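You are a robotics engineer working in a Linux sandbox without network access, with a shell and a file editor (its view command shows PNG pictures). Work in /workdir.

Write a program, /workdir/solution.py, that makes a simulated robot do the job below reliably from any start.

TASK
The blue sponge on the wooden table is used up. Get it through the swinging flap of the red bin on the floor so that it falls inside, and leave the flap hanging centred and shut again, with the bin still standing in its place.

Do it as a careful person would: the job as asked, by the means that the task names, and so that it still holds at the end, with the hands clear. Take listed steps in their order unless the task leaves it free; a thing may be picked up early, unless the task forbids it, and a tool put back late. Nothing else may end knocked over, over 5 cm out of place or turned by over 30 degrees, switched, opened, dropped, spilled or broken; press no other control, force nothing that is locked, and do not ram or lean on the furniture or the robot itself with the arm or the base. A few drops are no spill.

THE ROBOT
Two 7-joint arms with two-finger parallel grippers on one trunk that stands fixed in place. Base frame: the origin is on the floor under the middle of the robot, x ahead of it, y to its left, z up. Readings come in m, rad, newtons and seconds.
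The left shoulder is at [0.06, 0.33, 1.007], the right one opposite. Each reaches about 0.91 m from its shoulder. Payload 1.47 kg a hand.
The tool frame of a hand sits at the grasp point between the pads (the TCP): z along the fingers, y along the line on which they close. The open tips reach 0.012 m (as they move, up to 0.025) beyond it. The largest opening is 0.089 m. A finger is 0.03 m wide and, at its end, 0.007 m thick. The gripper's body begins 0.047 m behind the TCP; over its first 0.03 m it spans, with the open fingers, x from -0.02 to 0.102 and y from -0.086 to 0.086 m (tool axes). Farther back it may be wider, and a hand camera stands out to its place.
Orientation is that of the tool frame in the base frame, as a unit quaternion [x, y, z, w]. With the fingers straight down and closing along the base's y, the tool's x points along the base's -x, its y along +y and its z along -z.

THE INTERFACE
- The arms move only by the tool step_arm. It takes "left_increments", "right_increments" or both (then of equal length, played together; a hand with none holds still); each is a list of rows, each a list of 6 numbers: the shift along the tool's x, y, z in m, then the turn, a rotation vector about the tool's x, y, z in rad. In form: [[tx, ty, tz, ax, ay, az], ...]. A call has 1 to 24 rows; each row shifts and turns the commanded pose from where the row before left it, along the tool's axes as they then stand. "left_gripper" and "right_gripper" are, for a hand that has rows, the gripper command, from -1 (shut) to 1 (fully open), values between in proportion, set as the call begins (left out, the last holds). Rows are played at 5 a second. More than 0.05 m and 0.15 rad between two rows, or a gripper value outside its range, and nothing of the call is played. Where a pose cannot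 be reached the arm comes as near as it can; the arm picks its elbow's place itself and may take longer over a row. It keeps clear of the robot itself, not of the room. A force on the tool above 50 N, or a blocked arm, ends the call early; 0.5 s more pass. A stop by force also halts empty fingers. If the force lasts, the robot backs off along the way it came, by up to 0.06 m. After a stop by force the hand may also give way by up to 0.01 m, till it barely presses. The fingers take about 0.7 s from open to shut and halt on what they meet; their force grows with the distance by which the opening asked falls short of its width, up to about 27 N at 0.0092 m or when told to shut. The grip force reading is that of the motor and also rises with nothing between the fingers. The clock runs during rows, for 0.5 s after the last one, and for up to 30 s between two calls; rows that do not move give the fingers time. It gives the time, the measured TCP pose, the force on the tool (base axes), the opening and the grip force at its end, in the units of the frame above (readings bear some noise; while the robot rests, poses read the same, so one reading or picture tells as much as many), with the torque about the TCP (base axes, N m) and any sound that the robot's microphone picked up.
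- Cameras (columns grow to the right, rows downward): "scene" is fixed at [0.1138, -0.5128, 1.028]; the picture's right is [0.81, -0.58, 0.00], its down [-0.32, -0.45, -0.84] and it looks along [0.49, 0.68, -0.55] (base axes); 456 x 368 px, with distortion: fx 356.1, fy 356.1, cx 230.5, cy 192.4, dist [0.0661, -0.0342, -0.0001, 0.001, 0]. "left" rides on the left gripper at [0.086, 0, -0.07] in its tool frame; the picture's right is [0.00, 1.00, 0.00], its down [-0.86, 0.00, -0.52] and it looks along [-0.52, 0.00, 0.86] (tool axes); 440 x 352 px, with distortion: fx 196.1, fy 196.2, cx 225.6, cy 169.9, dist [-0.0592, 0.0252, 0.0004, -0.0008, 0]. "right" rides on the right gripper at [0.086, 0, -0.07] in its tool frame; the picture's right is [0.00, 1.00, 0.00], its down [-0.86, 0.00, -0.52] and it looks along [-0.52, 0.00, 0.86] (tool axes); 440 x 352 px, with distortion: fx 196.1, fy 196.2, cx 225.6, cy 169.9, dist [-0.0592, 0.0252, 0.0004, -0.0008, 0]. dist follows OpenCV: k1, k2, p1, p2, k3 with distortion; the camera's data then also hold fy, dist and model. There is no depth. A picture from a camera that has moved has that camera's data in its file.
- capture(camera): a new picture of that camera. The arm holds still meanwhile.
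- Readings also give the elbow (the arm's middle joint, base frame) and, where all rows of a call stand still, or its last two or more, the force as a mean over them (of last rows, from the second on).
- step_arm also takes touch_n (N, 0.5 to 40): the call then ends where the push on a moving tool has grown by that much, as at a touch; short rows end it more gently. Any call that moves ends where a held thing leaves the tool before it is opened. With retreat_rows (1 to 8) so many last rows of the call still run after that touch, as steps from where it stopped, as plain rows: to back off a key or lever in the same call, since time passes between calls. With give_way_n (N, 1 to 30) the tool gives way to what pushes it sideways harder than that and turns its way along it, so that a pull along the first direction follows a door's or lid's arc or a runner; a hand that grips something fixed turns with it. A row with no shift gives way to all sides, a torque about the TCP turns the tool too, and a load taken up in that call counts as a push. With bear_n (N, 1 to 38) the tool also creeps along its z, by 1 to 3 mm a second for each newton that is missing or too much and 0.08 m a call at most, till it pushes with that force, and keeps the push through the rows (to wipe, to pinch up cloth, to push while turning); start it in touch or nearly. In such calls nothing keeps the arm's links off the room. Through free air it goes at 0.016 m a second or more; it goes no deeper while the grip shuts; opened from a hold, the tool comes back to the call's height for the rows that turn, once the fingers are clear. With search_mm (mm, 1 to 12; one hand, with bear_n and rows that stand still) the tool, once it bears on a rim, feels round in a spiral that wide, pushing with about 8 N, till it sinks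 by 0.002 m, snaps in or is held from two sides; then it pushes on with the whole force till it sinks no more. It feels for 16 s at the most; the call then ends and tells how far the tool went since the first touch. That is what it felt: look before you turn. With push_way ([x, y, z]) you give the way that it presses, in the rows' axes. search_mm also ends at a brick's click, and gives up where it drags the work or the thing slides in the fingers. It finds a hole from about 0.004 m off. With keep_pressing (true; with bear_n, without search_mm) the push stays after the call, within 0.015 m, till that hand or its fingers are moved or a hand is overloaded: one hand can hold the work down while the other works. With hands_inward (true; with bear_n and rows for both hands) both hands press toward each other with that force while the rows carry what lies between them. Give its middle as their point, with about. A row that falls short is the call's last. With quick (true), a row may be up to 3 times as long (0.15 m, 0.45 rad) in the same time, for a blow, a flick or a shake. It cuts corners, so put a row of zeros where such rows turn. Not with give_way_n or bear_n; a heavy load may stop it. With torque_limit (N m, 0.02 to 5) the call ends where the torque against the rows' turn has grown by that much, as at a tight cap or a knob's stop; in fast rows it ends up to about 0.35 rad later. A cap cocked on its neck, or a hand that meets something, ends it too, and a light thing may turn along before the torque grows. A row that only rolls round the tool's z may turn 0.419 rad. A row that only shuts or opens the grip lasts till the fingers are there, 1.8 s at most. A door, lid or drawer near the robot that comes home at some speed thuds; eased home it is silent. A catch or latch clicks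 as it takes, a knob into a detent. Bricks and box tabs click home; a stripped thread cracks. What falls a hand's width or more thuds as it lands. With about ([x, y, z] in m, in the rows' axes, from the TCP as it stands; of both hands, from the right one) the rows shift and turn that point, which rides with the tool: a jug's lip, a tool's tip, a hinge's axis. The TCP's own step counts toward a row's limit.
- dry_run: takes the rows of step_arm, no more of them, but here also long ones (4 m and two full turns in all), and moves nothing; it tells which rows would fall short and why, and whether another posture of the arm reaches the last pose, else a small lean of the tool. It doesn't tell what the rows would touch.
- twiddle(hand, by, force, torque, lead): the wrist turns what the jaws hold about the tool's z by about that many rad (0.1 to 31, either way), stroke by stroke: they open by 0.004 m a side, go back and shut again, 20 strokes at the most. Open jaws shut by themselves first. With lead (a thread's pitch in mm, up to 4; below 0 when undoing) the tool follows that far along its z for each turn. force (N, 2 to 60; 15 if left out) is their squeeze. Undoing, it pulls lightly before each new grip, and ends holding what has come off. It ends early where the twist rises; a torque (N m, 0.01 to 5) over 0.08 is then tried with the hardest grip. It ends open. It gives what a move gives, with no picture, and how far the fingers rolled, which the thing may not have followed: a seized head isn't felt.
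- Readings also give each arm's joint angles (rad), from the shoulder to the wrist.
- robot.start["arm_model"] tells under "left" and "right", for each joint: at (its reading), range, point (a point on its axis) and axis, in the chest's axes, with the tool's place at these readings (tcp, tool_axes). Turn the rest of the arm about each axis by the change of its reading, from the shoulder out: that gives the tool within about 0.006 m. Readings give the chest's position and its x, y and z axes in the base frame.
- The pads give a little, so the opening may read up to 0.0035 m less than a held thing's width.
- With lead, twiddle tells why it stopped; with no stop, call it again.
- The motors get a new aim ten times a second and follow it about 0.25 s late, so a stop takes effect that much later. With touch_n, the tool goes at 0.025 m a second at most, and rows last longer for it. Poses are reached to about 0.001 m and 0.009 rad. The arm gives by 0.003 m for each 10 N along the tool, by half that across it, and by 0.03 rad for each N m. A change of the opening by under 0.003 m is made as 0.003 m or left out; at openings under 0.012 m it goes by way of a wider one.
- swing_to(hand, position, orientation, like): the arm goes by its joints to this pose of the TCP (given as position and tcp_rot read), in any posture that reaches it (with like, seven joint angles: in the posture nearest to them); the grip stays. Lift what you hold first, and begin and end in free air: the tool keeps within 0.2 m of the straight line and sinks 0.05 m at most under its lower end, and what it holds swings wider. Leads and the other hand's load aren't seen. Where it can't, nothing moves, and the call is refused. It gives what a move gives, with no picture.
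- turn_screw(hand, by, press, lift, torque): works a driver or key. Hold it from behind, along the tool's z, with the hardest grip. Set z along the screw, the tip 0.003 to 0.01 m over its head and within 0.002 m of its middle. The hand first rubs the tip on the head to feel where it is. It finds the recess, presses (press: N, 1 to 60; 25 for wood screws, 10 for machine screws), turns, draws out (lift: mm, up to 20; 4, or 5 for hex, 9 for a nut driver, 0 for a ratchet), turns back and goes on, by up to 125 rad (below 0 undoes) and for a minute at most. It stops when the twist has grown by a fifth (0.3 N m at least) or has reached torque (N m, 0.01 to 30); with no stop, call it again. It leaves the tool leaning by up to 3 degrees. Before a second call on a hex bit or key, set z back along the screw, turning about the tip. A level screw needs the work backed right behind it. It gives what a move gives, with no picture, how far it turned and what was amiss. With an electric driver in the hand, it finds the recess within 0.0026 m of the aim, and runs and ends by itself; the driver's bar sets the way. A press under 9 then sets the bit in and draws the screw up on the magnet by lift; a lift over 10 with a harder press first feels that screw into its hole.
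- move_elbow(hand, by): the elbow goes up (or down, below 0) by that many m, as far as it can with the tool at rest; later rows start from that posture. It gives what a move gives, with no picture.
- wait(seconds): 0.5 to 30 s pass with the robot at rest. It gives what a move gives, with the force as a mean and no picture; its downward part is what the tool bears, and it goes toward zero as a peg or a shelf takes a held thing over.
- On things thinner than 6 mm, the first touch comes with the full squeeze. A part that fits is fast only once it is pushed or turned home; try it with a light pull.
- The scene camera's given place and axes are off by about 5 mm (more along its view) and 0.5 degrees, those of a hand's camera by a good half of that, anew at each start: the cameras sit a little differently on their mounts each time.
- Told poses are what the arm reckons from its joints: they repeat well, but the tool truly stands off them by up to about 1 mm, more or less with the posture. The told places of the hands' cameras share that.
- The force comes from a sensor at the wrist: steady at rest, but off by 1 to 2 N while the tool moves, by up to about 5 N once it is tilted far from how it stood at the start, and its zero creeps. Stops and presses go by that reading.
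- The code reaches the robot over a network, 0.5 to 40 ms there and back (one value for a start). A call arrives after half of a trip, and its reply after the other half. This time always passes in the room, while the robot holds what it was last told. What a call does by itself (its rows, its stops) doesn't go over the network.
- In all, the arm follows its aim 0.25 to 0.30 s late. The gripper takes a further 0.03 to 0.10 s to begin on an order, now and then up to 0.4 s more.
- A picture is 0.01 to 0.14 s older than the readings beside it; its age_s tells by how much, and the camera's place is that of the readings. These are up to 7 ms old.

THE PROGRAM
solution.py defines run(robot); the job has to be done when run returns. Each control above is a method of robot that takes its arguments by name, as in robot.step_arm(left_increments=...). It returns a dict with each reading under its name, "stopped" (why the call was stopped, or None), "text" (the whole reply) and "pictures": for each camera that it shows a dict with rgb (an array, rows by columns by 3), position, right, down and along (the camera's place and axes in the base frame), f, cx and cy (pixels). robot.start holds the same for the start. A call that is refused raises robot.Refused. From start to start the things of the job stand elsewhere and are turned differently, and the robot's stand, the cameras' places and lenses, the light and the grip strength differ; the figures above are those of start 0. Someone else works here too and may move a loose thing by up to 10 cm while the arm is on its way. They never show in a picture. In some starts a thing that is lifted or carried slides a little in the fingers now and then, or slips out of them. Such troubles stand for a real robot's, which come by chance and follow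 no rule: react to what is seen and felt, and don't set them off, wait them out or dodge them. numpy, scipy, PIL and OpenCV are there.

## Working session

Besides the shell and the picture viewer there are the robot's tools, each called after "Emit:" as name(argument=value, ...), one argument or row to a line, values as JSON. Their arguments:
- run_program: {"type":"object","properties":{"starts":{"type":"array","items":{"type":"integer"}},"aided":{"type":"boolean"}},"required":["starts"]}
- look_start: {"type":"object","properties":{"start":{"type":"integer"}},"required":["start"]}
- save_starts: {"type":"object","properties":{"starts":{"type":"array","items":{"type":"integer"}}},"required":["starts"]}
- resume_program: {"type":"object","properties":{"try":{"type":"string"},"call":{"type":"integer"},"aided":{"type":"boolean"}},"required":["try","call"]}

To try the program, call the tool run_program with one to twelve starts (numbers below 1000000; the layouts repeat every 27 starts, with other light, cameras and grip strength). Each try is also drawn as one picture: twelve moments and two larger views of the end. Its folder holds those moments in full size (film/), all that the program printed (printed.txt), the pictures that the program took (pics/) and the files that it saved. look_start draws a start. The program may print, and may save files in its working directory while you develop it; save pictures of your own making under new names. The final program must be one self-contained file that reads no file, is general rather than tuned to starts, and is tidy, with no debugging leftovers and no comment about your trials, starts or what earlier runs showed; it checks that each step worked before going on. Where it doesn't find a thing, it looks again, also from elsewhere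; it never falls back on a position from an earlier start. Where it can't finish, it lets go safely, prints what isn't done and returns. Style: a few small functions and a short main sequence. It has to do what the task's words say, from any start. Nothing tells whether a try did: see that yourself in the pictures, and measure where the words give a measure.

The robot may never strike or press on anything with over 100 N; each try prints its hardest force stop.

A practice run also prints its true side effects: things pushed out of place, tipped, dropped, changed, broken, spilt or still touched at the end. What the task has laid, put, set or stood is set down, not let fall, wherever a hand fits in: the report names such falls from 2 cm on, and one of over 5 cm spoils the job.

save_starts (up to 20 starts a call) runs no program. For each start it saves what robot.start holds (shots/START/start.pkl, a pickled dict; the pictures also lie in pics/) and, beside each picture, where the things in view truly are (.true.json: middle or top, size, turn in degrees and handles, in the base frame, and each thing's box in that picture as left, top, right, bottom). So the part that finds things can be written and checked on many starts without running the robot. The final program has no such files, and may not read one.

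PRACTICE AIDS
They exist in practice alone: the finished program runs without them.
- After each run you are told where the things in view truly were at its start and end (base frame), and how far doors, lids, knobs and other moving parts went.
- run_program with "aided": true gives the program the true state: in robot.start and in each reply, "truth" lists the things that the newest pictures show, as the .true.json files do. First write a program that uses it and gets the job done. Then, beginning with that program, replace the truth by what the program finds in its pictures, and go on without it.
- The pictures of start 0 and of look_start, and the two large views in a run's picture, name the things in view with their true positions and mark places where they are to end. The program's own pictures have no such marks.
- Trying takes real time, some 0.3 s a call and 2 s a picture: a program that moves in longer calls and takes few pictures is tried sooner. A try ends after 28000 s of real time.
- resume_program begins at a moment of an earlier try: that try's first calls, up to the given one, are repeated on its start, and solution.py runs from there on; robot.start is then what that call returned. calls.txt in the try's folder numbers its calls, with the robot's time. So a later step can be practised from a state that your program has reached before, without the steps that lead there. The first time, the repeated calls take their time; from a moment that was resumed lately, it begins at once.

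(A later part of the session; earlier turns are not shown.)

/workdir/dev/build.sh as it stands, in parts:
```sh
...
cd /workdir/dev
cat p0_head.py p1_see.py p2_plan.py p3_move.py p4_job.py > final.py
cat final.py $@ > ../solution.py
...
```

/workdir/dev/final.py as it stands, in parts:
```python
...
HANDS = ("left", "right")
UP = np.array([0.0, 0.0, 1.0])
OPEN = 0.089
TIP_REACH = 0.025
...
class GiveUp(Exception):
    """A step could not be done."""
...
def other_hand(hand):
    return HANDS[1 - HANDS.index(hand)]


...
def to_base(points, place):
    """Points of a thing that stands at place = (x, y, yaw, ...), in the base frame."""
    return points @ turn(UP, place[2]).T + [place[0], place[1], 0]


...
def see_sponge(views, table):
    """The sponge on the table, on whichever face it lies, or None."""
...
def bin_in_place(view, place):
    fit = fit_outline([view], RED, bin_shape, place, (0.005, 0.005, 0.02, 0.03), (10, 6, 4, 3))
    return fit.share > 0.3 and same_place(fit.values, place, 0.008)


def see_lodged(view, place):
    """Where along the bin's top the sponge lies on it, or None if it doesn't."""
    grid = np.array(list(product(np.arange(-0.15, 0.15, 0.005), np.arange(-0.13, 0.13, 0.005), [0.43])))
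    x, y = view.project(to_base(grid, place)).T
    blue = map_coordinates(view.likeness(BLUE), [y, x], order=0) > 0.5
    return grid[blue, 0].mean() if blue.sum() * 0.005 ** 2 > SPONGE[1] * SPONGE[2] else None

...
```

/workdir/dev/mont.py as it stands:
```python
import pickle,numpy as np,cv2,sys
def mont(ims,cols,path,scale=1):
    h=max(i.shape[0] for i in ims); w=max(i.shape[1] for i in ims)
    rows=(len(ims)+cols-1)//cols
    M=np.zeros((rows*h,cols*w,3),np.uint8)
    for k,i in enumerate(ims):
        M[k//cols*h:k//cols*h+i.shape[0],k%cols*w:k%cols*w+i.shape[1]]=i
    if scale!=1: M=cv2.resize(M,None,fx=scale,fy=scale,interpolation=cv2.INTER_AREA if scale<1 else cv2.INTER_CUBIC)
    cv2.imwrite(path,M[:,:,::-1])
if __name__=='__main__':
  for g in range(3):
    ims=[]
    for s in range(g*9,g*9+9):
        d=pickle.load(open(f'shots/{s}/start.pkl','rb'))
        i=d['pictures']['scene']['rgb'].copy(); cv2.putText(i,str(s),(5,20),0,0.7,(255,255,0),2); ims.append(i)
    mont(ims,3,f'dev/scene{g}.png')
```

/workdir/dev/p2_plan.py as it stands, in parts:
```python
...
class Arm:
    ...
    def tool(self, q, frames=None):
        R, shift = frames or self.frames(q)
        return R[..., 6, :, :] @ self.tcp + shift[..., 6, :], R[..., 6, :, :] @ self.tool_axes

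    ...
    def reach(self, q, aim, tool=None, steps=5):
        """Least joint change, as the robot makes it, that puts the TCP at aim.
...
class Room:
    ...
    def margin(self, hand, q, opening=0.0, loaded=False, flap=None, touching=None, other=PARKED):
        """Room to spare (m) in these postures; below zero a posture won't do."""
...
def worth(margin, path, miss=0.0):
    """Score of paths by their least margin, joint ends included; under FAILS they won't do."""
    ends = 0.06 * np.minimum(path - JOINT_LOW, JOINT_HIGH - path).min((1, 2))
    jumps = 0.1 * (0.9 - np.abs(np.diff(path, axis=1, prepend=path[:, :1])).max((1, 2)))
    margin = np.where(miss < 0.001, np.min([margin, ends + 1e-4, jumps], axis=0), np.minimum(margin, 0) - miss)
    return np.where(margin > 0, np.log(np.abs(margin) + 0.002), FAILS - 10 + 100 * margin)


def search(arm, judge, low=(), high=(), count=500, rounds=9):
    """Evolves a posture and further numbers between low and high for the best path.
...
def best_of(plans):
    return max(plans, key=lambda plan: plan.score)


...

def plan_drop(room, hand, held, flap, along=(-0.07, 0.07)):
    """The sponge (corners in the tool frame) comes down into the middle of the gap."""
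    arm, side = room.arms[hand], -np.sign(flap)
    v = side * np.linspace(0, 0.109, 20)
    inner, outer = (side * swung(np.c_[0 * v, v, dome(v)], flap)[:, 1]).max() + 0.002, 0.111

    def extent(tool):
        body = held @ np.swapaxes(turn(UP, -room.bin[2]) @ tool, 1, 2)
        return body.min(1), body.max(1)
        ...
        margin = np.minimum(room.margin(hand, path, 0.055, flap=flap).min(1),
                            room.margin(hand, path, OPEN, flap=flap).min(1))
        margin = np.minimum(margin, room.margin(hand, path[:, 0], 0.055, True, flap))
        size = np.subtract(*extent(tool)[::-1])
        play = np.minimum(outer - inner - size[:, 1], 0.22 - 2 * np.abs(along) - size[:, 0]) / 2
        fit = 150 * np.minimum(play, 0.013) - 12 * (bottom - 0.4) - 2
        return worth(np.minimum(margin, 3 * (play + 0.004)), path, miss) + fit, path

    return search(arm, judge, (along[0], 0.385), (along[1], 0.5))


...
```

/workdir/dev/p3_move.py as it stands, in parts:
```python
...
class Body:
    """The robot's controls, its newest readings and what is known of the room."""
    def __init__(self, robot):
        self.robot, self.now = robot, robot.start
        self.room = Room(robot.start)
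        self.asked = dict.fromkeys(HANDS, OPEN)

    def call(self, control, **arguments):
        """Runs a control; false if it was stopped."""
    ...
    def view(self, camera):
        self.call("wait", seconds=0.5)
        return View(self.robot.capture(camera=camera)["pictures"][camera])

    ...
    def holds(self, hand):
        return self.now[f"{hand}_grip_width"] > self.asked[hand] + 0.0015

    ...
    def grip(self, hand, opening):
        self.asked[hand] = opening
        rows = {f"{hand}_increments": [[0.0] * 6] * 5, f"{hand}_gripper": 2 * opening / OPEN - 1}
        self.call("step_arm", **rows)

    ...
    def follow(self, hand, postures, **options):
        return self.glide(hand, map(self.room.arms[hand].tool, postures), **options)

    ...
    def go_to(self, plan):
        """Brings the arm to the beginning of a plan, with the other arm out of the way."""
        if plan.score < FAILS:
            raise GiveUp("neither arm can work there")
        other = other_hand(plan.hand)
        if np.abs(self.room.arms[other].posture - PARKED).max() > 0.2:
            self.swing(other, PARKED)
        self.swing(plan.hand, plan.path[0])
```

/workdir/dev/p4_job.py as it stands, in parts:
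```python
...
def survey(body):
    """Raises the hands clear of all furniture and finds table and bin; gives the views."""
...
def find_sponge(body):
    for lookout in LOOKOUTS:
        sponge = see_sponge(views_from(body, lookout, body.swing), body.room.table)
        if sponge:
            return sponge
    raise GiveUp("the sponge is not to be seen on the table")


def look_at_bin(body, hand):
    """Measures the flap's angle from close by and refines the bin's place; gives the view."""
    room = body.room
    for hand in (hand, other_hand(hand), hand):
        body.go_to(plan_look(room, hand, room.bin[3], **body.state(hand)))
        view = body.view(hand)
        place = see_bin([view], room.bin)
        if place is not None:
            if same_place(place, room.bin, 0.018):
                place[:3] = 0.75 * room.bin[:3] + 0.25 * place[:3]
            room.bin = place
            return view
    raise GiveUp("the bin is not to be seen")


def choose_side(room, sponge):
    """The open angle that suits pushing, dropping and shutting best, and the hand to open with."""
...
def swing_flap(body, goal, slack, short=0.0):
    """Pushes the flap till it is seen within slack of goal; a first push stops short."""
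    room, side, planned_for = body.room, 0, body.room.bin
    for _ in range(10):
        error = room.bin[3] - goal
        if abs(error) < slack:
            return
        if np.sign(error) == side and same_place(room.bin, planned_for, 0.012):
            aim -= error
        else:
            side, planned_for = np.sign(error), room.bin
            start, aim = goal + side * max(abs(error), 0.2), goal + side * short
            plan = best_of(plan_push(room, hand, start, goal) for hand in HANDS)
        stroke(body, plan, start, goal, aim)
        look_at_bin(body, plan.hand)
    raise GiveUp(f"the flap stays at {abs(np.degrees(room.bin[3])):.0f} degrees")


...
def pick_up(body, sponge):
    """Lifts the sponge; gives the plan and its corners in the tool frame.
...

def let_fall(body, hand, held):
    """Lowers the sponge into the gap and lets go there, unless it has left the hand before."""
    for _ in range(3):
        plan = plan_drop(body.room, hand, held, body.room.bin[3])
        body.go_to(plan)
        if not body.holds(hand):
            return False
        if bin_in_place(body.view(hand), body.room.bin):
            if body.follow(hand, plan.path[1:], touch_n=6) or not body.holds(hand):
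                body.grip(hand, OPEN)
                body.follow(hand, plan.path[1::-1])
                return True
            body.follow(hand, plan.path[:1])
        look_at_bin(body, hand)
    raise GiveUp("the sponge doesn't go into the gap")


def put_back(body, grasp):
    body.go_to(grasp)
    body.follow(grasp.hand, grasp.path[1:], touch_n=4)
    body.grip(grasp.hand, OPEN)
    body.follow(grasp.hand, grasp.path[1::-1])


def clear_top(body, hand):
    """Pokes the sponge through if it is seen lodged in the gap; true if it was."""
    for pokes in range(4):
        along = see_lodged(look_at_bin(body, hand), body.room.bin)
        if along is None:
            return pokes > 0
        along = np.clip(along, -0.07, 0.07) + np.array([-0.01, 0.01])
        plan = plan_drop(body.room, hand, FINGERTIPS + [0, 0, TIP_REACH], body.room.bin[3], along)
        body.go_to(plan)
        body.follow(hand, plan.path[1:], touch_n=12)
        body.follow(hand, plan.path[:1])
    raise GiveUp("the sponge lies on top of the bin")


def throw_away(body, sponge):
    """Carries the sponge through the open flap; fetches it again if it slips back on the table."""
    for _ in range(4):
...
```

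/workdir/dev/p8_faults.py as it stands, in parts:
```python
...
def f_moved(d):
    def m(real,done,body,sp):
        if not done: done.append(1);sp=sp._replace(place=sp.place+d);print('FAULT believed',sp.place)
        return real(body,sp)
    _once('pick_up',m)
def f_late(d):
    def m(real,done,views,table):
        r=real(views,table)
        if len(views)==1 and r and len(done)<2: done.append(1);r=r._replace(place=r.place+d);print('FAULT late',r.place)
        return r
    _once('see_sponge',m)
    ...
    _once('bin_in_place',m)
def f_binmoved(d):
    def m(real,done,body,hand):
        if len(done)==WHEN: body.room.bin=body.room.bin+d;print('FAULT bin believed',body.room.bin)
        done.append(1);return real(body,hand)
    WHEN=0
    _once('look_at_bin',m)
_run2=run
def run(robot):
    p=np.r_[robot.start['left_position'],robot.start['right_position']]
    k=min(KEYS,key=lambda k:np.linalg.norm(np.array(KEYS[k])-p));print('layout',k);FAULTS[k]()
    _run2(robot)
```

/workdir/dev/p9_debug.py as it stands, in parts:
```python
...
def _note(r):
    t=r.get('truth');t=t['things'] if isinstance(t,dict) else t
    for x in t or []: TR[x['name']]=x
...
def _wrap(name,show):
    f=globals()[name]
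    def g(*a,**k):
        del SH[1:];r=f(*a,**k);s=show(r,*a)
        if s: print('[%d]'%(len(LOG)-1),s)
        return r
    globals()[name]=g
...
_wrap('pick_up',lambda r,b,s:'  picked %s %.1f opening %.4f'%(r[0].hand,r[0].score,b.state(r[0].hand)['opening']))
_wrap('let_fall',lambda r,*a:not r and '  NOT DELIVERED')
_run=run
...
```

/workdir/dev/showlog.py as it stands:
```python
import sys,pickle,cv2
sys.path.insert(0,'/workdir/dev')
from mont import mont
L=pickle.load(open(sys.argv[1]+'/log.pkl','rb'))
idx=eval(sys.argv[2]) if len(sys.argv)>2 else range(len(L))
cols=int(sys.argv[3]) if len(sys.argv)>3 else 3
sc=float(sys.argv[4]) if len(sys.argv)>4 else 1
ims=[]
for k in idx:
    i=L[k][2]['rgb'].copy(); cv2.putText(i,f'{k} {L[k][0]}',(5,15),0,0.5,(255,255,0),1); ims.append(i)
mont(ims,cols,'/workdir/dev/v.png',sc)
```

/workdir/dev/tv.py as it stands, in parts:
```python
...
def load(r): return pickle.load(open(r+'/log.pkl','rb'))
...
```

Emit:
run_program(
  starts=[54,56,57,58,59,60,61,64,65,66,67,68],
  aided=true,
)

```text
start 54: the program crashed; ended at 0 s after 0 calls; force stops 0; side effects: none; picture: runs/017_start54/film.png
truly, at the start (base frame, m): sponge middle [0.6, 0.32, 0.838]; oily rag bin middle [0.532, 0.026, 0.249], turned 175.0 degrees; drum pump crank middle [0.629, -0.4, 0.789], turned to 0.0 degrees (shut 0.0, open 360.0); oily rag bin flap middle [0.532, 0.028, 0.456], turned to 0.0 degrees (shut 0.0, open -62.0)
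truly, at the end (base frame, m): sponge middle [0.6, 0.32, 0.838]; oily rag bin middle [0.532, 0.026, 0.249], turned 175.0 degrees; drum pump crank middle [0.629, -0.4, 0.789], turned to 0.0 degrees (shut 0.0, open 360.0); oily rag bin flap middle [0.532, 0.028, 0.456], turned to 0.0 degrees (shut 0.0, open -62.0)
truly, parts that move: drum pump crank turns from 0 (shut) to 360 (open) degrees: 0 at the start, 0 to 0 on the way, 0 at the end; oily rag bin flap turns from 0 (shut) to -62 (open) degrees: 0 at the start, 0 to 0 on the way, 0 at the end
layout 9
Traceback (most recent call last):
  File "solution.py", line 1036, in run
    k=min(KEYS,key=lambda k:np.linalg.norm(np.array(KEYS[k])-p));print('layout',k);FAULTS[k]()
                                                                                   ~~~~~~^^^
KeyError: 9

start 56: the program crashed; ended at 0 s after 0 calls; force stops 0; side effects: none; picture: runs/017_start56/film.png
truly, at the start (base frame, m): sponge middle [0.6, 0.32, 0.838]; oily rag bin middle [0.729, -0.013, 0.249], turned -63.0 degrees; drum pump crank middle [0.629, -0.4, 0.789], turned to 0.0 degrees (shut 0.0, open 360.0)
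truly, at the end (base frame, m): sponge middle [0.6, 0.32, 0.838]; oily rag bin middle [0.729, -0.013, 0.249], turned -63.0 degrees; drum pump crank middle [0.629, -0.4, 0.789], turned to 0.0 degrees (shut 0.0, open 360.0)
truly, parts that move: drum pump crank turns from 0 (shut) to 360 (open) degrees: 0 at the start, 0 to 0 on the way, 0 at the end
layout 1
Traceback (most recent call last):
  File "solution.py", line 1036, in run
    k=min(KEYS,key=lambda k:np.linalg.norm(np.array(KEYS[k])-p));print('layout',k);FAULTS[k]()
                                                                                   ~~~~~~^^^
KeyError: 1

start 57: the program ran to its end; ended at 216 s after 112 calls; force stops 0; side effects: none; picture: runs/017_start57/film.png
truly, at the start (base frame, m): sponge middle [0.6, 0.32, 0.838]; oily rag bin middle [0.475, -0.012, 0.249], turned 9.0 degrees; drum pump crank middle [0.629, -0.4, 0.789], turned to 0.0 degrees (shut 0.0, open 360.0); oily rag bin flap middle [0.475, -0.014, 0.456], turned to 0.0 degrees (shut 0.0, open -62.0)
truly, at the end (base frame, m): oily rag bin middle [0.475, -0.012, 0.249], turned 9.0 degrees; oily rag bin flap middle [0.475, -0.015, 0.456], turned to -0.8 degrees (shut 0.0, open -62.0); drum pump crank middle [0.629, -0.4, 0.789], turned to 0.0 degrees (shut 0.0, open 360.0); abrasive pad middle [0.47, 0.7, 0.831]
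truly, parts that move: drum pump crank turns from 0 (shut) to 360 (open) degrees: 0 at the start, 0 to 0 on the way, 0 at the end; oily rag bin flap turns from 0 (shut) to -62 (open) degrees: 0 at the start, -0.8 to 58.2 on the way, -0.8 at the end
layout 2
[4] table (387 195 -0.2) 0.62
[4] bin (477 -9 9.0 -0.5) 0.81 true flap 0.0
[4] sponge (601 322 90.0) 0.035 [0.95 0.41 0.33]
[5] bin (478 -17 9.3 -0.0) 0.86 true flap 0.0
[5]   push right -3.5 aim 58.0
[6] bin (477 -18 9.0 58.5) 0.78 true flap 58.2
FAULT believed [0.601 0.222 2.072]
[7] sponge (598 318 89.8) 0.035 [0.87 0.35 0.39]
[8] sponge (597 319 89.9) 0.035 [0.82 0.42 0.63]
[10]   picked left -4.3 opening 0.0310
[12] bin (474 -13 9.4 58.4) 0.80 true flap 58.2
[12]   push right -3.4 aim 3.0
[13] bin (478 -18 9.2 4.8) 0.87 true flap 4.6
[13]   push right -3.4 aim -1.8
[14] bin (476 -18 9.1 -0.6) 0.84 true flap -0.8
clock 215.6

start 58: the program ran to its end; ended at 193 s after 103 calls; force stops 0; side effects: none; picture: runs/017_start58/film.png
truly, at the start (base frame, m): sponge middle [0.6, 0.32, 0.838]; oily rag bin middle [0.56, -0.036, 0.249], turned 146.0 degrees; drum pump crank middle [0.629, -0.4, 0.789], turned to 0.0 degrees (shut 0.0, open 360.0); oily rag bin flap middle [0.561, -0.034, 0.456], turned to 0.0 degrees (shut 0.0, open -62.0)
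truly, at the end (base frame, m): oily rag bin middle [0.56, -0.036, 0.249], turned 146.0 degrees; oily rag bin flap middle [0.561, -0.034, 0.456], turned to -0.2 degrees (shut 0.0, open -62.0); drum pump crank middle [0.629, -0.4, 0.789], turned to 0.0 degrees (shut 0.0, open 360.0)
truly, parts that move: drum pump crank turns from 0 (shut) to 360 (open) degrees: 0 at the start, 0 to 0 on the way, 0 at the end; oily rag bin flap turns from 0 (shut) to -62 (open) degrees: 0 at the start, -57.2 to 0 on the way, -0.2 at the end
layout 3
[4] table (387 196 -0.1) 0.76
[4] bin (561 -37 146.0 -2.3) 0.72 true flap 0.0
[4] sponge (602 322 89.5) 0.035 [0.9  0.3  0.28]
[5] bin (562 -35 146.3 0.0) 0.78 true flap 0.0
[5]   push right -3.5 aim -58.0
[6] bin (561 -34 146.1 -57.2) 0.84 true flap -57.2
FAULT believed [0.502 0.322 1.161]
[7] sponge (598 323 89.9) 0.035 [0.94 0.34 0.62]
[8] sponge (597 322 89.9) 0.035 [0.83 0.43 0.65]
[10]   picked left -4.3 opening 0.0293
[12] bin (563 -35 145.9 -57.1) 0.90 true flap -57.2
[12]   push left -3.4 aim -3.0
[13] bin (564 -36 146.2 -4.5) 0.80 true flap -5.1
[13]   push left -3.4 aim 1.5
[14] bin (563 -37 146.1 0.3) 0.83 true flap -0.2
clock 193.2

start 59: the program ran to its end; ended at 198 s after 102 calls; force stops 0; side effects: none; picture: runs/017_start59/film.png
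truly, at the start (base frame, m): sponge middle [0.6, 0.32, 0.838]; oily rag bin middle [0.442, -0.057, 0.249], turned 152.0 degrees; oily rag bin flap middle [0.443, -0.055, 0.456], turned to 0.0 degrees (shut 0.0, open -62.0); drum pump crank middle [0.629, -0.4, 0.789], turned to 0.0 degrees (shut 0.0, open 360.0)
truly, at the end (base frame, m): oily rag bin middle [0.442, -0.057, 0.249], turned 152.0 degrees; oily rag bin flap middle [0.443, -0.055, 0.456], turned to -0.3 degrees (shut 0.0, open -62.0); drum pump crank middle [0.629, -0.4, 0.789], turned to 0.0 degrees (shut 0.0, open 360.0)
truly, parts that move: oily rag bin flap turns from 0 (shut) to -62 (open) degrees: 0 at the start, -59.2 to 0 on the way, -0.3 at the end; drum pump crank turns from 0 (shut) to 360 (open) degrees: 0 at the start, 0 to 0 on the way, 0 at the end
layout 11
[4] table (385 196 -0.0) 0.70
[4] bin (444 -57 151.9 2.6) 0.72 true flap 0.0
[4] sponge (600 321 89.6) 0.035 [0.93 0.42 0.22]
[5] bin (444 -53 151.7 0.2) 0.78 true flap 0.0
[5]   push right -3.5 aim -58.0
[6] bin (445 -54 151.9 -59.4) 0.79 true flap -59.2
[7] sponge (601 320 90.1) 0.035 [0.81 0.29 0.63]
[9]   picked left -4.3 opening 0.0304
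[11] bin (444 -58 151.9 -59.5) 0.83 true flap -59.2
[11]   push left -3.4 aim -3.0
[12] bin (445 -56 152.2 -5.2) 0.83 true flap -5.1
[12]   push left -3.4 aim 2.2
[13] bin (444 -57 151.8 -0.5) 0.82 true flap -0.3
clock 197.8

start 60: the program ran to its end; ended at 263 s after 143 calls; force stops 0; side effects: sponge on the floor; picture: runs/017_start60/film.png
truly, at the start (base frame, m): sponge middle [0.6, 0.32, 0.838]; oily rag bin middle [0.636, -0.018, 0.249], turned -106.0 degrees; drum pump crank middle [0.629, -0.4, 0.789], turned to 0.0 degrees (shut 0.0, open 360.0); oily rag bin flap middle [0.634, -0.018, 0.456], turned to 0.0 degrees (shut 0.0, open -62.0)
truly, at the end (base frame, m): sponge middle [0.279, 0.063, 0.04]; oily rag bin middle [0.636, -0.018, 0.249], turned -106.0 degrees; oily rag bin flap middle [0.634, -0.018, 0.456], turned to 0.7 degrees (shut 0.0, open -62.0); polishing compound middle [0.785, 0.32, 0.834], turned -90.0 degrees; blunt centre punch middle [0.625, 0.55, 0.826], turned -88.0 degrees
truly, parts that move: drum pump crank turns from 0 (shut) to 360 (open) degrees: 0 at the start, 0 to 0 on the way, 0 at the end; oily rag bin flap turns from 0 (shut) to -62 (open) degrees: 0 at the start, 0 to 60.5 on the way, 0.7 at the end
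layout 10
[4] table (385 197 -0.2) 0.70
[4] bin (637 -18 73.6 8.3) 0.70 true flap 0.0
[4] sponge (599 319 89.7) 0.035 [0.91 0.39 0.27]
[5] bin (637 -21 73.6 0.9) 0.84 true flap 0.0
[5]   push right -3.7 aim -58.0
[6] bin (638 -21 73.5 -58.5) 0.81 true flap 59.4
[7] sponge (600 321 89.9) 0.035 [0.8  0.33 0.64]
[9]   picked left -4.3 opening 0.0296
    glide step_arm t=127 stopped: stopped in row 4 (left hand): the force on the tool changed by as much as was asked; the commanded pose now lies on the row's line, as far along as the tool got heard: None
FAULT lodged
[10] bin (639 -19 73.7 -58.8) 0.83 true flap 59.4
[10] LODGED -0.02555357142857131
[11] bin (639 -20 73.8 -58.5) 0.82 true flap 59.4
[11] LODGED -0.025421245421245308
[12] bin (640 -19 73.6 -59.1) 0.85 true flap 59.4
[12] LODGED -0.022699999999999887
[13] bin (639 -19 73.7 -60.1) 0.83 true flap 60.5
[13] LODGED -0.023932038834951343
The sponge is not known to be in the bin: the sponge lies on top of the bin.
[13]   push right -3.6 aim -3.0
[14] bin (640 -21 73.7 -6.1) 0.86 true flap 6.8
[14]   push right -3.6 aim 3.1
[15] bin (638 -21 73.7 0.2) 0.80 true flap 0.7
clock 263.0

start 61: the program ran to its end; ended at 240 s after 140 calls; force stops 0; side effects: none; picture: runs/017_start61/film.png
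truly, at the start (base frame, m): sponge middle [0.6, 0.37, 0.838]; oily rag bin middle [0.594, 0.076, 0.249], turned 17.0 degrees; drum pump crank middle [0.629, -0.35, 0.789], turned to 0.0 degrees (shut 0.0, open 360.0); oily rag bin flap middle [0.595, 0.074, 0.456], turned to 0.0 degrees (shut 0.0, open -62.0)
truly, at the end (base frame, m): oily rag bin middle [0.594, 0.076, 0.249], turned 17.0 degrees; oily rag bin flap middle [0.595, 0.073, 0.456], turned to -0.4 degrees (shut 0.0, open -62.0); drum pump crank middle [0.629, -0.35, 0.789], turned to 0.0 degrees (shut 0.0, open 360.0); abrasive pad middle [0.47, 0.75, 0.831]; blunt centre punch middle [0.625, 0.6, 0.826], turned -88.0 degrees
truly, parts that move: drum pump crank turns from 0 (shut) to 360 (open) degrees: 0 at the start, 0 to 0 on the way, 0 at the end; oily rag bin flap turns from 0 (shut) to -62 (open) degrees: 0 at the start, -0.4 to 59.9 on the way, -0.4 at the end
layout 7
[4] table (385 242 -0.3) 0.73
[4] bin (592 77 16.6 -2.5) 0.74 true flap 0.0
[4] sponge (599 371 89.7) 0.035 [0.88 0.36 0.2 ]
[5] bin (595 75 17.0 0.0) 0.81 true flap 0.0
[5]   push right -3.8 aim 58.0
[6] bin (594 75 17.1 59.7) 0.80 true flap 59.9
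[7] sponge (596 370 89.6) 0.035 [0.84 0.13 0.63]
[9]   picked left -4.3 opening 0.0297
FAULT slip at [ 0.548 -0.054  0.669]
[9]   NOT DELIVERED
[10] bin (594 81 16.5 60.1) 0.83 true flap 59.9
[13] sponge None None [0.08 0.17 0.17]
[16] sponge None None [0.15 0.16 0.14]
[19] sponge None None [0.11 0.13 0.16]
The sponge is not known to be in the bin: the sponge is not to be seen on the table.
[19]   push right -3.4 aim 3.0
[20] bin (595 75 17.1 6.9) 0.81 true flap 6.7
[20]   push right -3.4 aim -3.9
[21] bin (595 74 16.9 -0.7) 0.81 true flap -0.4
clock 240.2

start 64: the program ran to its end; ended at 258 s after 146 calls; force stops 0; side effects: none; picture: runs/017_start64/film.png
truly, at the start (base frame, m): sponge middle [0.6, 0.32, 0.838]; oily rag bin middle [0.546, 0.037, 0.249], turned 33.0 degrees; drum pump crank middle [0.629, -0.4, 0.789], turned to 0.0 degrees (shut 0.0, open 360.0); oily rag bin flap middle [0.547, 0.035, 0.456], turned to 0.0 degrees (shut 0.0, open -62.0)
truly, at the end (base frame, m): oily rag bin middle [0.546, 0.037, 0.249], turned 33.0 degrees; oily rag bin flap middle [0.547, 0.035, 0.456], turned to 1.2 degrees (shut 0.0, open -62.0); drum pump crank middle [0.629, -0.4, 0.789], turned to 0.0 degrees (shut 0.0, open 360.0)
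truly, parts that move: drum pump crank turns from 0 (shut) to 360 (open) degrees: 0 at the start, 0 to 0 on the way, 0 at the end; oily rag bin flap turns from 0 (shut) to -62 (open) degrees: 0 at the start, 0 to 58.3 on the way, 1.2 at the end
layout 6
[4] table (386 198 -0.3) 0.73
[4] bin (545 36 32.3 -3.3) 0.76 true flap 0.0
[4] sponge (599 321 89.3) 0.035 [0.91 0.36 0.25]
[5] bin (547 38 32.7 -0.1) 0.84 true flap 0.0
[5]   push right -3.7 aim 58.0
[6] bin (547 39 32.7 57.9) 0.82 true flap 58.3
[7] sponge (602 319 89.8) 0.035 [0.84 0.27 0.64]
[9]   picked left -4.3 opening 0.0292
FAULT slip at [0.597 0.32  0.954]
[9]   NOT DELIVERED
[10] bin (549 41 32.6 58.0) 0.74 true flap 58.3
[13] sponge (594 328 89.0) 0.035 [0.92 0.42 0.22]
[14] sponge (597 321 89.7) 0.035 [0.83 0.41 0.66]
[15] sponge (598 320 89.5) 0.035 [0.84 0.42 0.66]
[17]   picked left -4.3 opening 0.0292
[19] bin (548 40 32.6 58.2) 0.80 true flap 58.3
[19]   push left -3.4 aim 3.0
[20] bin (548 41 32.5 3.7) 0.85 true flap 3.9
[20]   push left -3.4 aim -0.7
[21] bin (548 41 32.6 1.2) 0.82 true flap 1.2
clock 258.4

start 65: the program crashed; ended at 0 s after 0 calls; force stops 0; side effects: none; picture: runs/017_start65/film.png
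truly, at the start (base frame, m): sponge middle [0.65, 0.37, 0.838]; oily rag bin middle [0.548, -0.003, 0.249], turned -151.0 degrees; drum pump crank middle [0.679, -0.35, 0.789], turned to 0.0 degrees (shut 0.0, open 360.0); oily rag bin flap middle [0.547, -0.001, 0.456], turned to 0.0 degrees (shut 0.0, open -62.0)
truly, at the end (base frame, m): sponge middle [0.65, 0.37, 0.838]; oily rag bin middle [0.548, -0.003, 0.249], turned -151.0 degrees; drum pump crank middle [0.679, -0.35, 0.789], turned to 0.0 degrees (shut 0.0, open 360.0); oily rag bin flap middle [0.547, -0.001, 0.456], turned to 0.0 degrees (shut 0.0, open -62.0)
truly, parts that move: drum pump crank turns from 0 (shut) to 360 (open) degrees: 0 at the start, 0 to 0 on the way, 0 at the end; oily rag bin flap turns from 0 (shut) to -62 (open) degrees: 0 at the start, 0 to 0 on the way, 0 at the end
layout 15
Traceback (most recent call last):
  File "solution.py", line 1036, in run
    k=min(KEYS,key=lambda k:np.linalg.norm(np.array(KEYS[k])-p));print('layout',k);FAULTS[k]()
                                                                                   ~~~~~~^^^
KeyError: 15

start 66: the program crashed; ended at 0 s after 0 calls; force stops 0; side effects: none; picture: runs/017_start66/film.png
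truly, at the start (base frame, m): sponge middle [0.65, 0.32, 0.838]; oily rag bin middle [0.426, 0.061, 0.249], turned 65.0 degrees; drum pump crank middle [0.679, -0.4, 0.789], turned to 0.0 degrees (shut 0.0, open 360.0); oily rag bin flap middle [0.428, 0.06, 0.456], turned to 0.0 degrees (shut 0.0, open -62.0)
truly, at the end (base frame, m): sponge middle [0.65, 0.32, 0.838]; oily rag bin middle [0.426, 0.061, 0.249], turned 65.0 degrees; drum pump crank middle [0.679, -0.4, 0.789], turned to 0.0 degrees (shut 0.0, open 360.0); oily rag bin flap middle [0.428, 0.06, 0.456], turned to 0.0 degrees (shut 0.0, open -62.0)
truly, parts that move: drum pump crank turns from 0 (shut) to 360 (open) degrees: 0 at the start, 0 to 0 on the way, 0 at the end; oily rag bin flap turns from 0 (shut) to -62 (open) degrees: 0 at the start, 0 to 0 on the way, 0 at the end
layout 16
Traceback (most recent call last):
  File "solution.py", line 1036, in run
    k=min(KEYS,key=lambda k:np.linalg.norm(np.array(KEYS[k])-p));print('layout',k);FAULTS[k]()
                                                                                   ~~~~~~^^^
KeyError: 16

start 67: the program crashed; ended at 0 s after 0 calls; force stops 0; side effects: none; picture: runs/017_start67/film.png
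truly, at the start (base frame, m): sponge middle [0.6, 0.37, 0.838]; oily rag bin middle [0.502, 0.096, 0.249], turned -11.0 degrees; drum pump crank middle [0.629, -0.35, 0.789], turned to 0.0 degrees (shut 0.0, open 360.0); oily rag bin flap middle [0.502, 0.094, 0.456], turned to 0.0 degrees (shut 0.0, open -62.0)
truly, at the end (base frame, m): sponge middle [0.6, 0.37, 0.838]; oily rag bin middle [0.502, 0.096, 0.249], turned -11.0 degrees; drum pump crank middle [0.629, -0.35, 0.789], turned to 0.0 degrees (shut 0.0, open 360.0); oily rag bin flap middle [0.502, 0.094, 0.456], turned to 0.0 degrees (shut 0.0, open -62.0)
truly, parts that move: drum pump crank turns from 0 (shut) to 360 (open) degrees: 0 at the start, 0 to 0 on the way, 0 at the end; oily rag bin flap turns from 0 (shut) to -62 (open) degrees: 0 at the start, 0 to 0 on the way, 0 at the end
layout 21
Traceback (most recent call last):
  File "solution.py", line 1036, in run
    k=min(KEYS,key=lambda k:np.linalg.norm(np.array(KEYS[k])-p));print('layout',k);FAULTS[k]()
                                                                                   ~~~~~~^^^
KeyError: 21

start 68: the program crashed; ended at 0 s after 0 calls; force stops 0; side effects: none; picture: runs/017_start68/film.png
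truly, at the start (base frame, m): sponge middle [0.65, 0.32, 0.838]; oily rag bin middle [0.539, -0.096, 0.249], turned 50.0 degrees; drum pump crank middle [0.679, -0.4, 0.789], turned to 0.0 degrees (shut 0.0, open 360.0); oily rag bin flap middle [0.541, -0.098, 0.456], turned to 0.0 degrees (shut 0.0, open -62.0)
truly, at the end (base frame, m): sponge middle [0.65, 0.32, 0.838]; oily rag bin middle [0.539, -0.096, 0.249], turned 50.0 degrees; drum pump crank middle [0.679, -0.4, 0.789], turned to 0.0 degrees (shut 0.0, open 360.0); oily rag bin flap middle [0.541, -0.098, 0.456], turned to 0.0 degrees (shut 0.0, open -62.0)
truly, parts that move: drum pump crank turns from 0 (shut) to 360 (open) degrees: 0 at the start, 0 to 0 on the way, 0 at the end; oily rag bin flap turns from 0 (shut) to -62 (open) degrees: 0 at the start, 0 to 0 on the way, 0 at the end
layout 23
Traceback (most recent call last):
  File "solution.py", line 1036, in run
    k=min(KEYS,key=lambda k:np.linalg.norm(np.array(KEYS[k])-p));print('layout',k);FAULTS[k]()
                                                                                   ~~~~~~^^^
KeyError: 23
```

```bash
cd /workdir; python dev/showlog.py runs/017_start60 "[10,11,13,14]" 2 1.3; python - <<'E'
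import pickle
L=pickle.load(open('/workdir/runs/017_start60/log.pkl','rb'))
for k in (10,11,12,13): print([ (x['centre'],x.get('corners')) for x in L[k][3] if x['name']=='sponge'])
E
```

```text
[([0.562, -0.023, 0.429], [[0.601, -0.067, 0.433], [0.619, -0.008, 0.432], [0.523, 0.021, 0.426], [0.505, -0.038, 0.427]])]
[([0.564, -0.023, 0.424], [[0.603, -0.066, 0.419], [0.62, -0.008, 0.419], [0.524, 0.02, 0.427], [0.507, -0.038, 0.428]])]
[([0.565, -0.023, 0.42], [[0.603, -0.067, 0.413], [0.62, -0.007, 0.419], [0.526, 0.02, 0.427], [0.509, -0.038, 0.429]])]
[([0.568, -0.024, 0.411], [[0.604, -0.068, 0.398], [0.622, -0.008, 0.414], [0.532, 0.021, 0.425], [0.513, -0.04, 0.407]])]
```

View /workdir/dev/v.png

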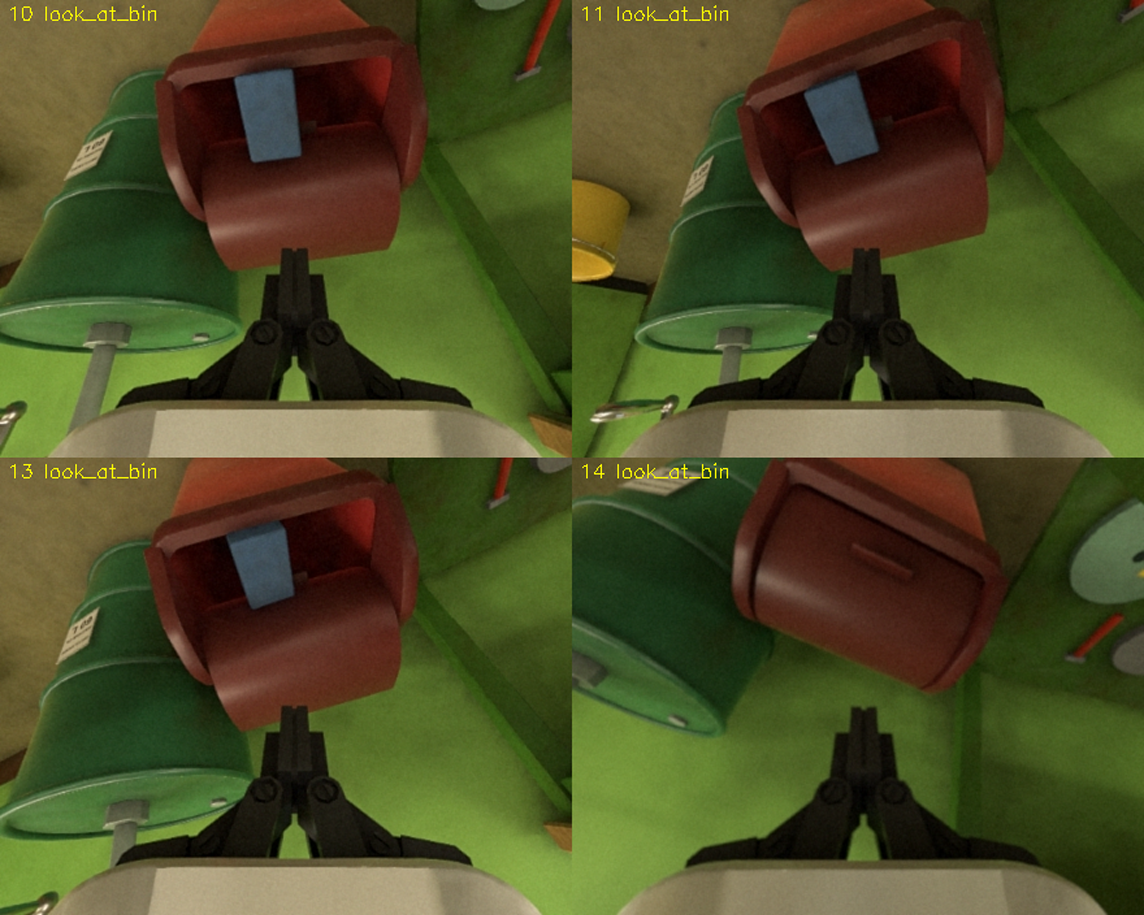

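View /workdir/runs/017_start60/film.png

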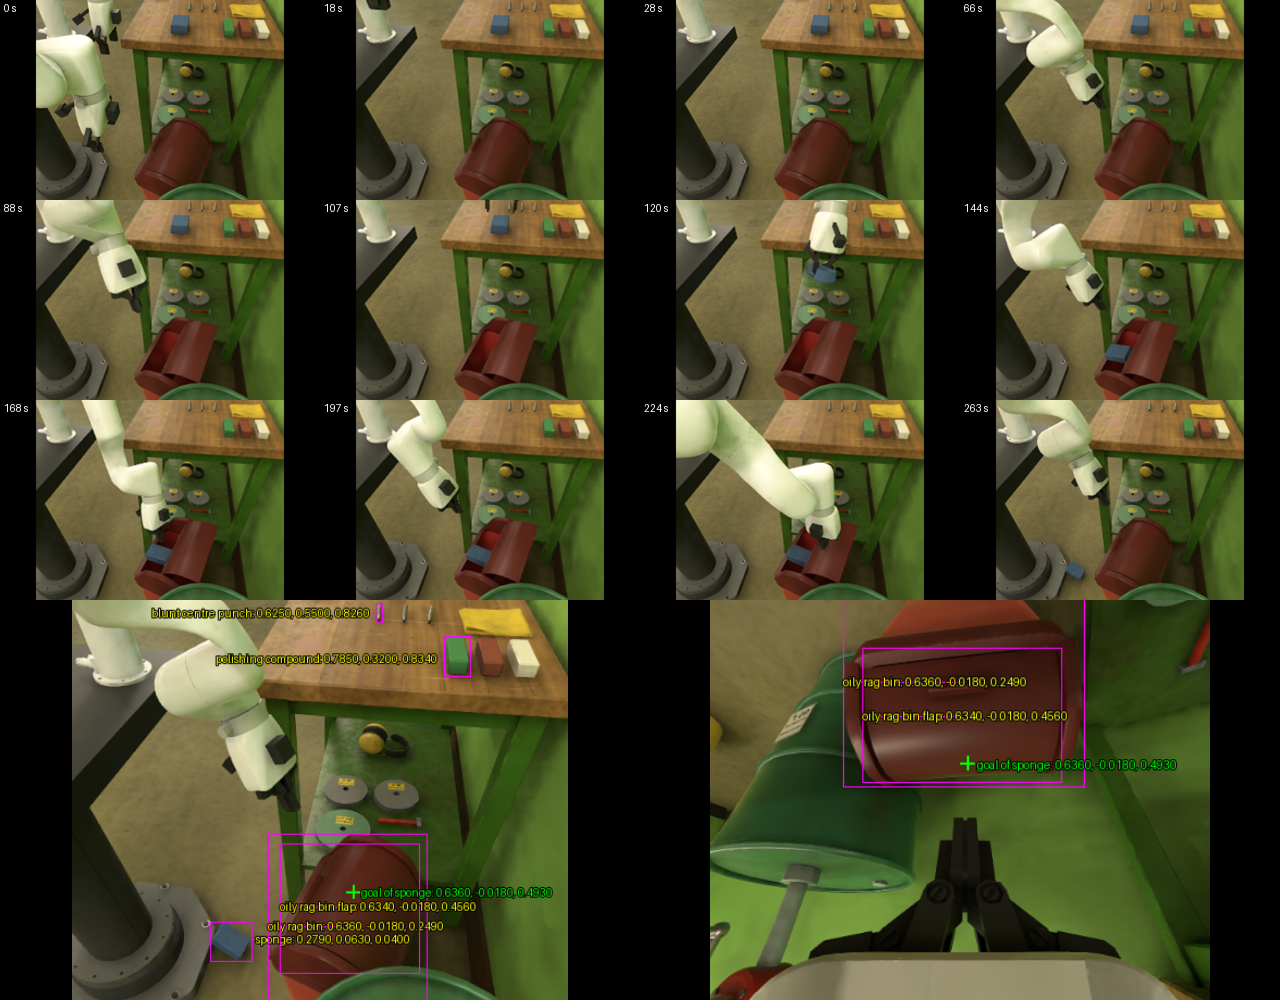

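```bash
cd /workdir/dev; python - <<'E'
def sub(f,a,b):
    s=open(f).read();assert s.count(a)==1,(f,a,s.count(a));open(f,'w').write(s.replace(a,b))
sub('p2_plan.py','def plan_drop(room, hand, held, flap, along=(-0.07, 0.07)):','def plan_drop(room, hand, held, flap):')
sub('p2_plan.py','''return search(arm, judge, (along[0], 0.385), (along[1], 0.5))
''','''return search(arm, judge, (-0.07, 0.385), (0.07, 0.5))


def plan_poke(room, hand, along):
    """Shut fingertips go down through the gap, as deep as the hand fits."""
    arm = room.arms[hand]
    spot = to_base(np.array([along, -0.073 * np.sign(room.bin[3]), 0]), room.bin)

    def judge(q, bottom):
        path, miss = [], 0
        for height in (bottom, bottom + 0.05, 0.47, 0.53):
            tips = spot + np.outer(height, UP)
            q, missed = arm.reach(q, lambda tool: tips - TIP_REACH * tool[:, :, 2], steps=8)
            path, miss = [q] + path, np.maximum(miss, missed)
        path = np.stack(path, 1)
        return worth(room.margin(hand, path).min(1), path, miss) - 60 * (bottom - 0.33), path

    return search(arm, judge, (0.33,), (0.42,))
''')
sub('p3_move.py','''        self.asked = dict.fromkeys(HANDS, OPEN)
''','''        self.asked = dict.fromkeys(HANDS, OPEN)
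        self.working_hand = None
''')
sub('p3_move.py','''        other = other_hand(plan.hand)
''','''        self.working_hand, other = plan.hand, other_hand(plan.hand)
''')
sub('p4_job.py','''def look_at_bin(body, hand):''','''def look_at_bin(body):''')
sub('p4_job.py','''    room = body.room
    for hand in (hand, other_hand(hand), hand):''','''    room, first = body.room, body.working_hand
    for hand in (first, other_hand(first), first):''')
sub('p4_job.py','look_at_bin(body, plan.hand)','look_at_bin(body)')
s=open('p4_job.py').read()
s=s[:s.index('def let_fall')]+'''def let_fall(body, hand, held):
    """Lowers the sponge into the gap and lets go; false if it left the hand on the way there."""
    for _ in range(3):
        plan = plan_drop(body.room, hand, held, body.room.bin[3])
        body.go_to(plan)
        if not body.holds(hand):
            return False
        if bin_in_place(body.view(hand), body.room.bin):
            if body.follow(hand, plan.path[1:], touch_n=6) or not body.holds(hand):
                body.grip(hand, OPEN)
                body.follow(hand, plan.path[1::-1])
                return True
            body.follow(hand, plan.path[:1])
        look_at_bin(body)
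    raise GiveUp("the sponge doesn't go into the gap")


def put_back(body, grasp):
    body.go_to(grasp)
    body.follow(grasp.hand, grasp.path[1:], touch_n=4)
    body.grip(grasp.hand, OPEN)
    body.follow(grasp.hand, grasp.path[1::-1])


def throw_away(body, sponge):
    """Carries the sponge through the open flap; fetches it again if it slips back on the table."""
    for _ in range(4):
        grasp, held = pick_up(body, sponge)
        try:
            if let_fall(body, grasp.hand, held):
                return
        except GiveUp:
            put_back(body, grasp)
            raise
        sponge = find_sponge(body)
    raise GiveUp("the sponge keeps slipping")


def clear_gap(body):
    """Shuts both hands, looks at the gap and pokes the sponge through if it is lodged there."""
    for hand in HANDS:
        if body.asked[hand]:
            body.grip(hand, 0)
    for _ in range(4):
        along = see_lodged(look_at_bin(body), body.room.bin)
        if along is None:
            return
        plan = best_of(plan_poke(body.room, hand, np.clip(along, -0.09, 0.09)) for hand in HANDS)
        body.go_to(plan)
        body.follow(plan.hand, plan.path[1:], touch_n=15)
        body.follow(plan.hand, plan.path[1::-1])
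    raise GiveUp("the sponge is lodged on top of the bin")


def run(robot):
    body = Body(robot)
    try:
        sponge = see_sponge(survey(body), body.room.table) or find_sponge(body)
        wide, body.working_hand = choose_side(body.room, sponge)
        look_at_bin(body)
    except GiveUp as why:
        print(f"Nothing is done: {why}.")
        return
    try:
        swing_flap(body, wide, slack=np.radians(6))
        throw_away(body, sponge)
    except GiveUp as why:
        print(f"The sponge is not known to be in the bin: {why}.")
    try:
        clear_gap(body)
        swing_flap(body, 0, slack=np.radians(1.5), short=np.radians(3))
    except GiveUp as why:
        print(f"The flap is not shut: {why}.")
'''
open('p4_job.py','w').write(s)
sub('p8_faults.py','''    p=np.r_[robot.start['left_position'],robot.start['right_position']]
''','''    _note(robot.start);p=np.array(TR['oily rag bin']['centre'][:2])
''')
sub('p8_faults.py','''    def m(real,done,body,hand):
        if len(done)==WHEN: body.room.bin=body.room.bin+d;print('FAULT bin believed',body.room.bin)
        done.append(1);return real(body,hand)
    WHEN=0
''','''    def m(real,done,body):
        if len(done)==WHEN: body.room.bin=body.room.bin+d;print('FAULT bin believed',body.room.bin)
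        done.append(1);return real(body)
''')
sub('p8_faults.py','def f_binmoved(d):','def f_binmoved(d,WHEN=0):')
sub('p9_debug.py',"_wrap('let_fall'","_wrap('plan_poke',lambda r,room,h,a:'  poke %s %.1f tip z %.3f'%(h,r.score,(lambda p,R:(p+TIP_REACH*R[:,2])[2])(*room.arms[h].tool(r.path[-1]))))\n_wrap('let_fall'")
import sys;sys.path.insert(0,'/workdir/dev')
from kin import load
open('keys.py','w').write('KEYS=%r\n'%{s:load(s)[1]['oily rag bin']['centre'][:2] for s in range(27)})
E
cat > fsel.py <<'E'
FAULTS={0:lambda:f_moved([0,.1,0]),4:lambda:f_late([.035,.01,0]),5:lambda:f_late([0,.04,0]),
20:f_slip_table,6:f_lodge,13:f_lodge,17:f_lodge,12:f_nodrop,14:lambda:f_binmoved([.07,.07,.3,0]),15:lambda:f_binmoved([-.07,.07,-.3,0],2)}
E
./build.sh p9_debug.py p8_faults.py keys.py fsel.py; rm -rf /workdir/__pycache__
```

```text
(no output)
```

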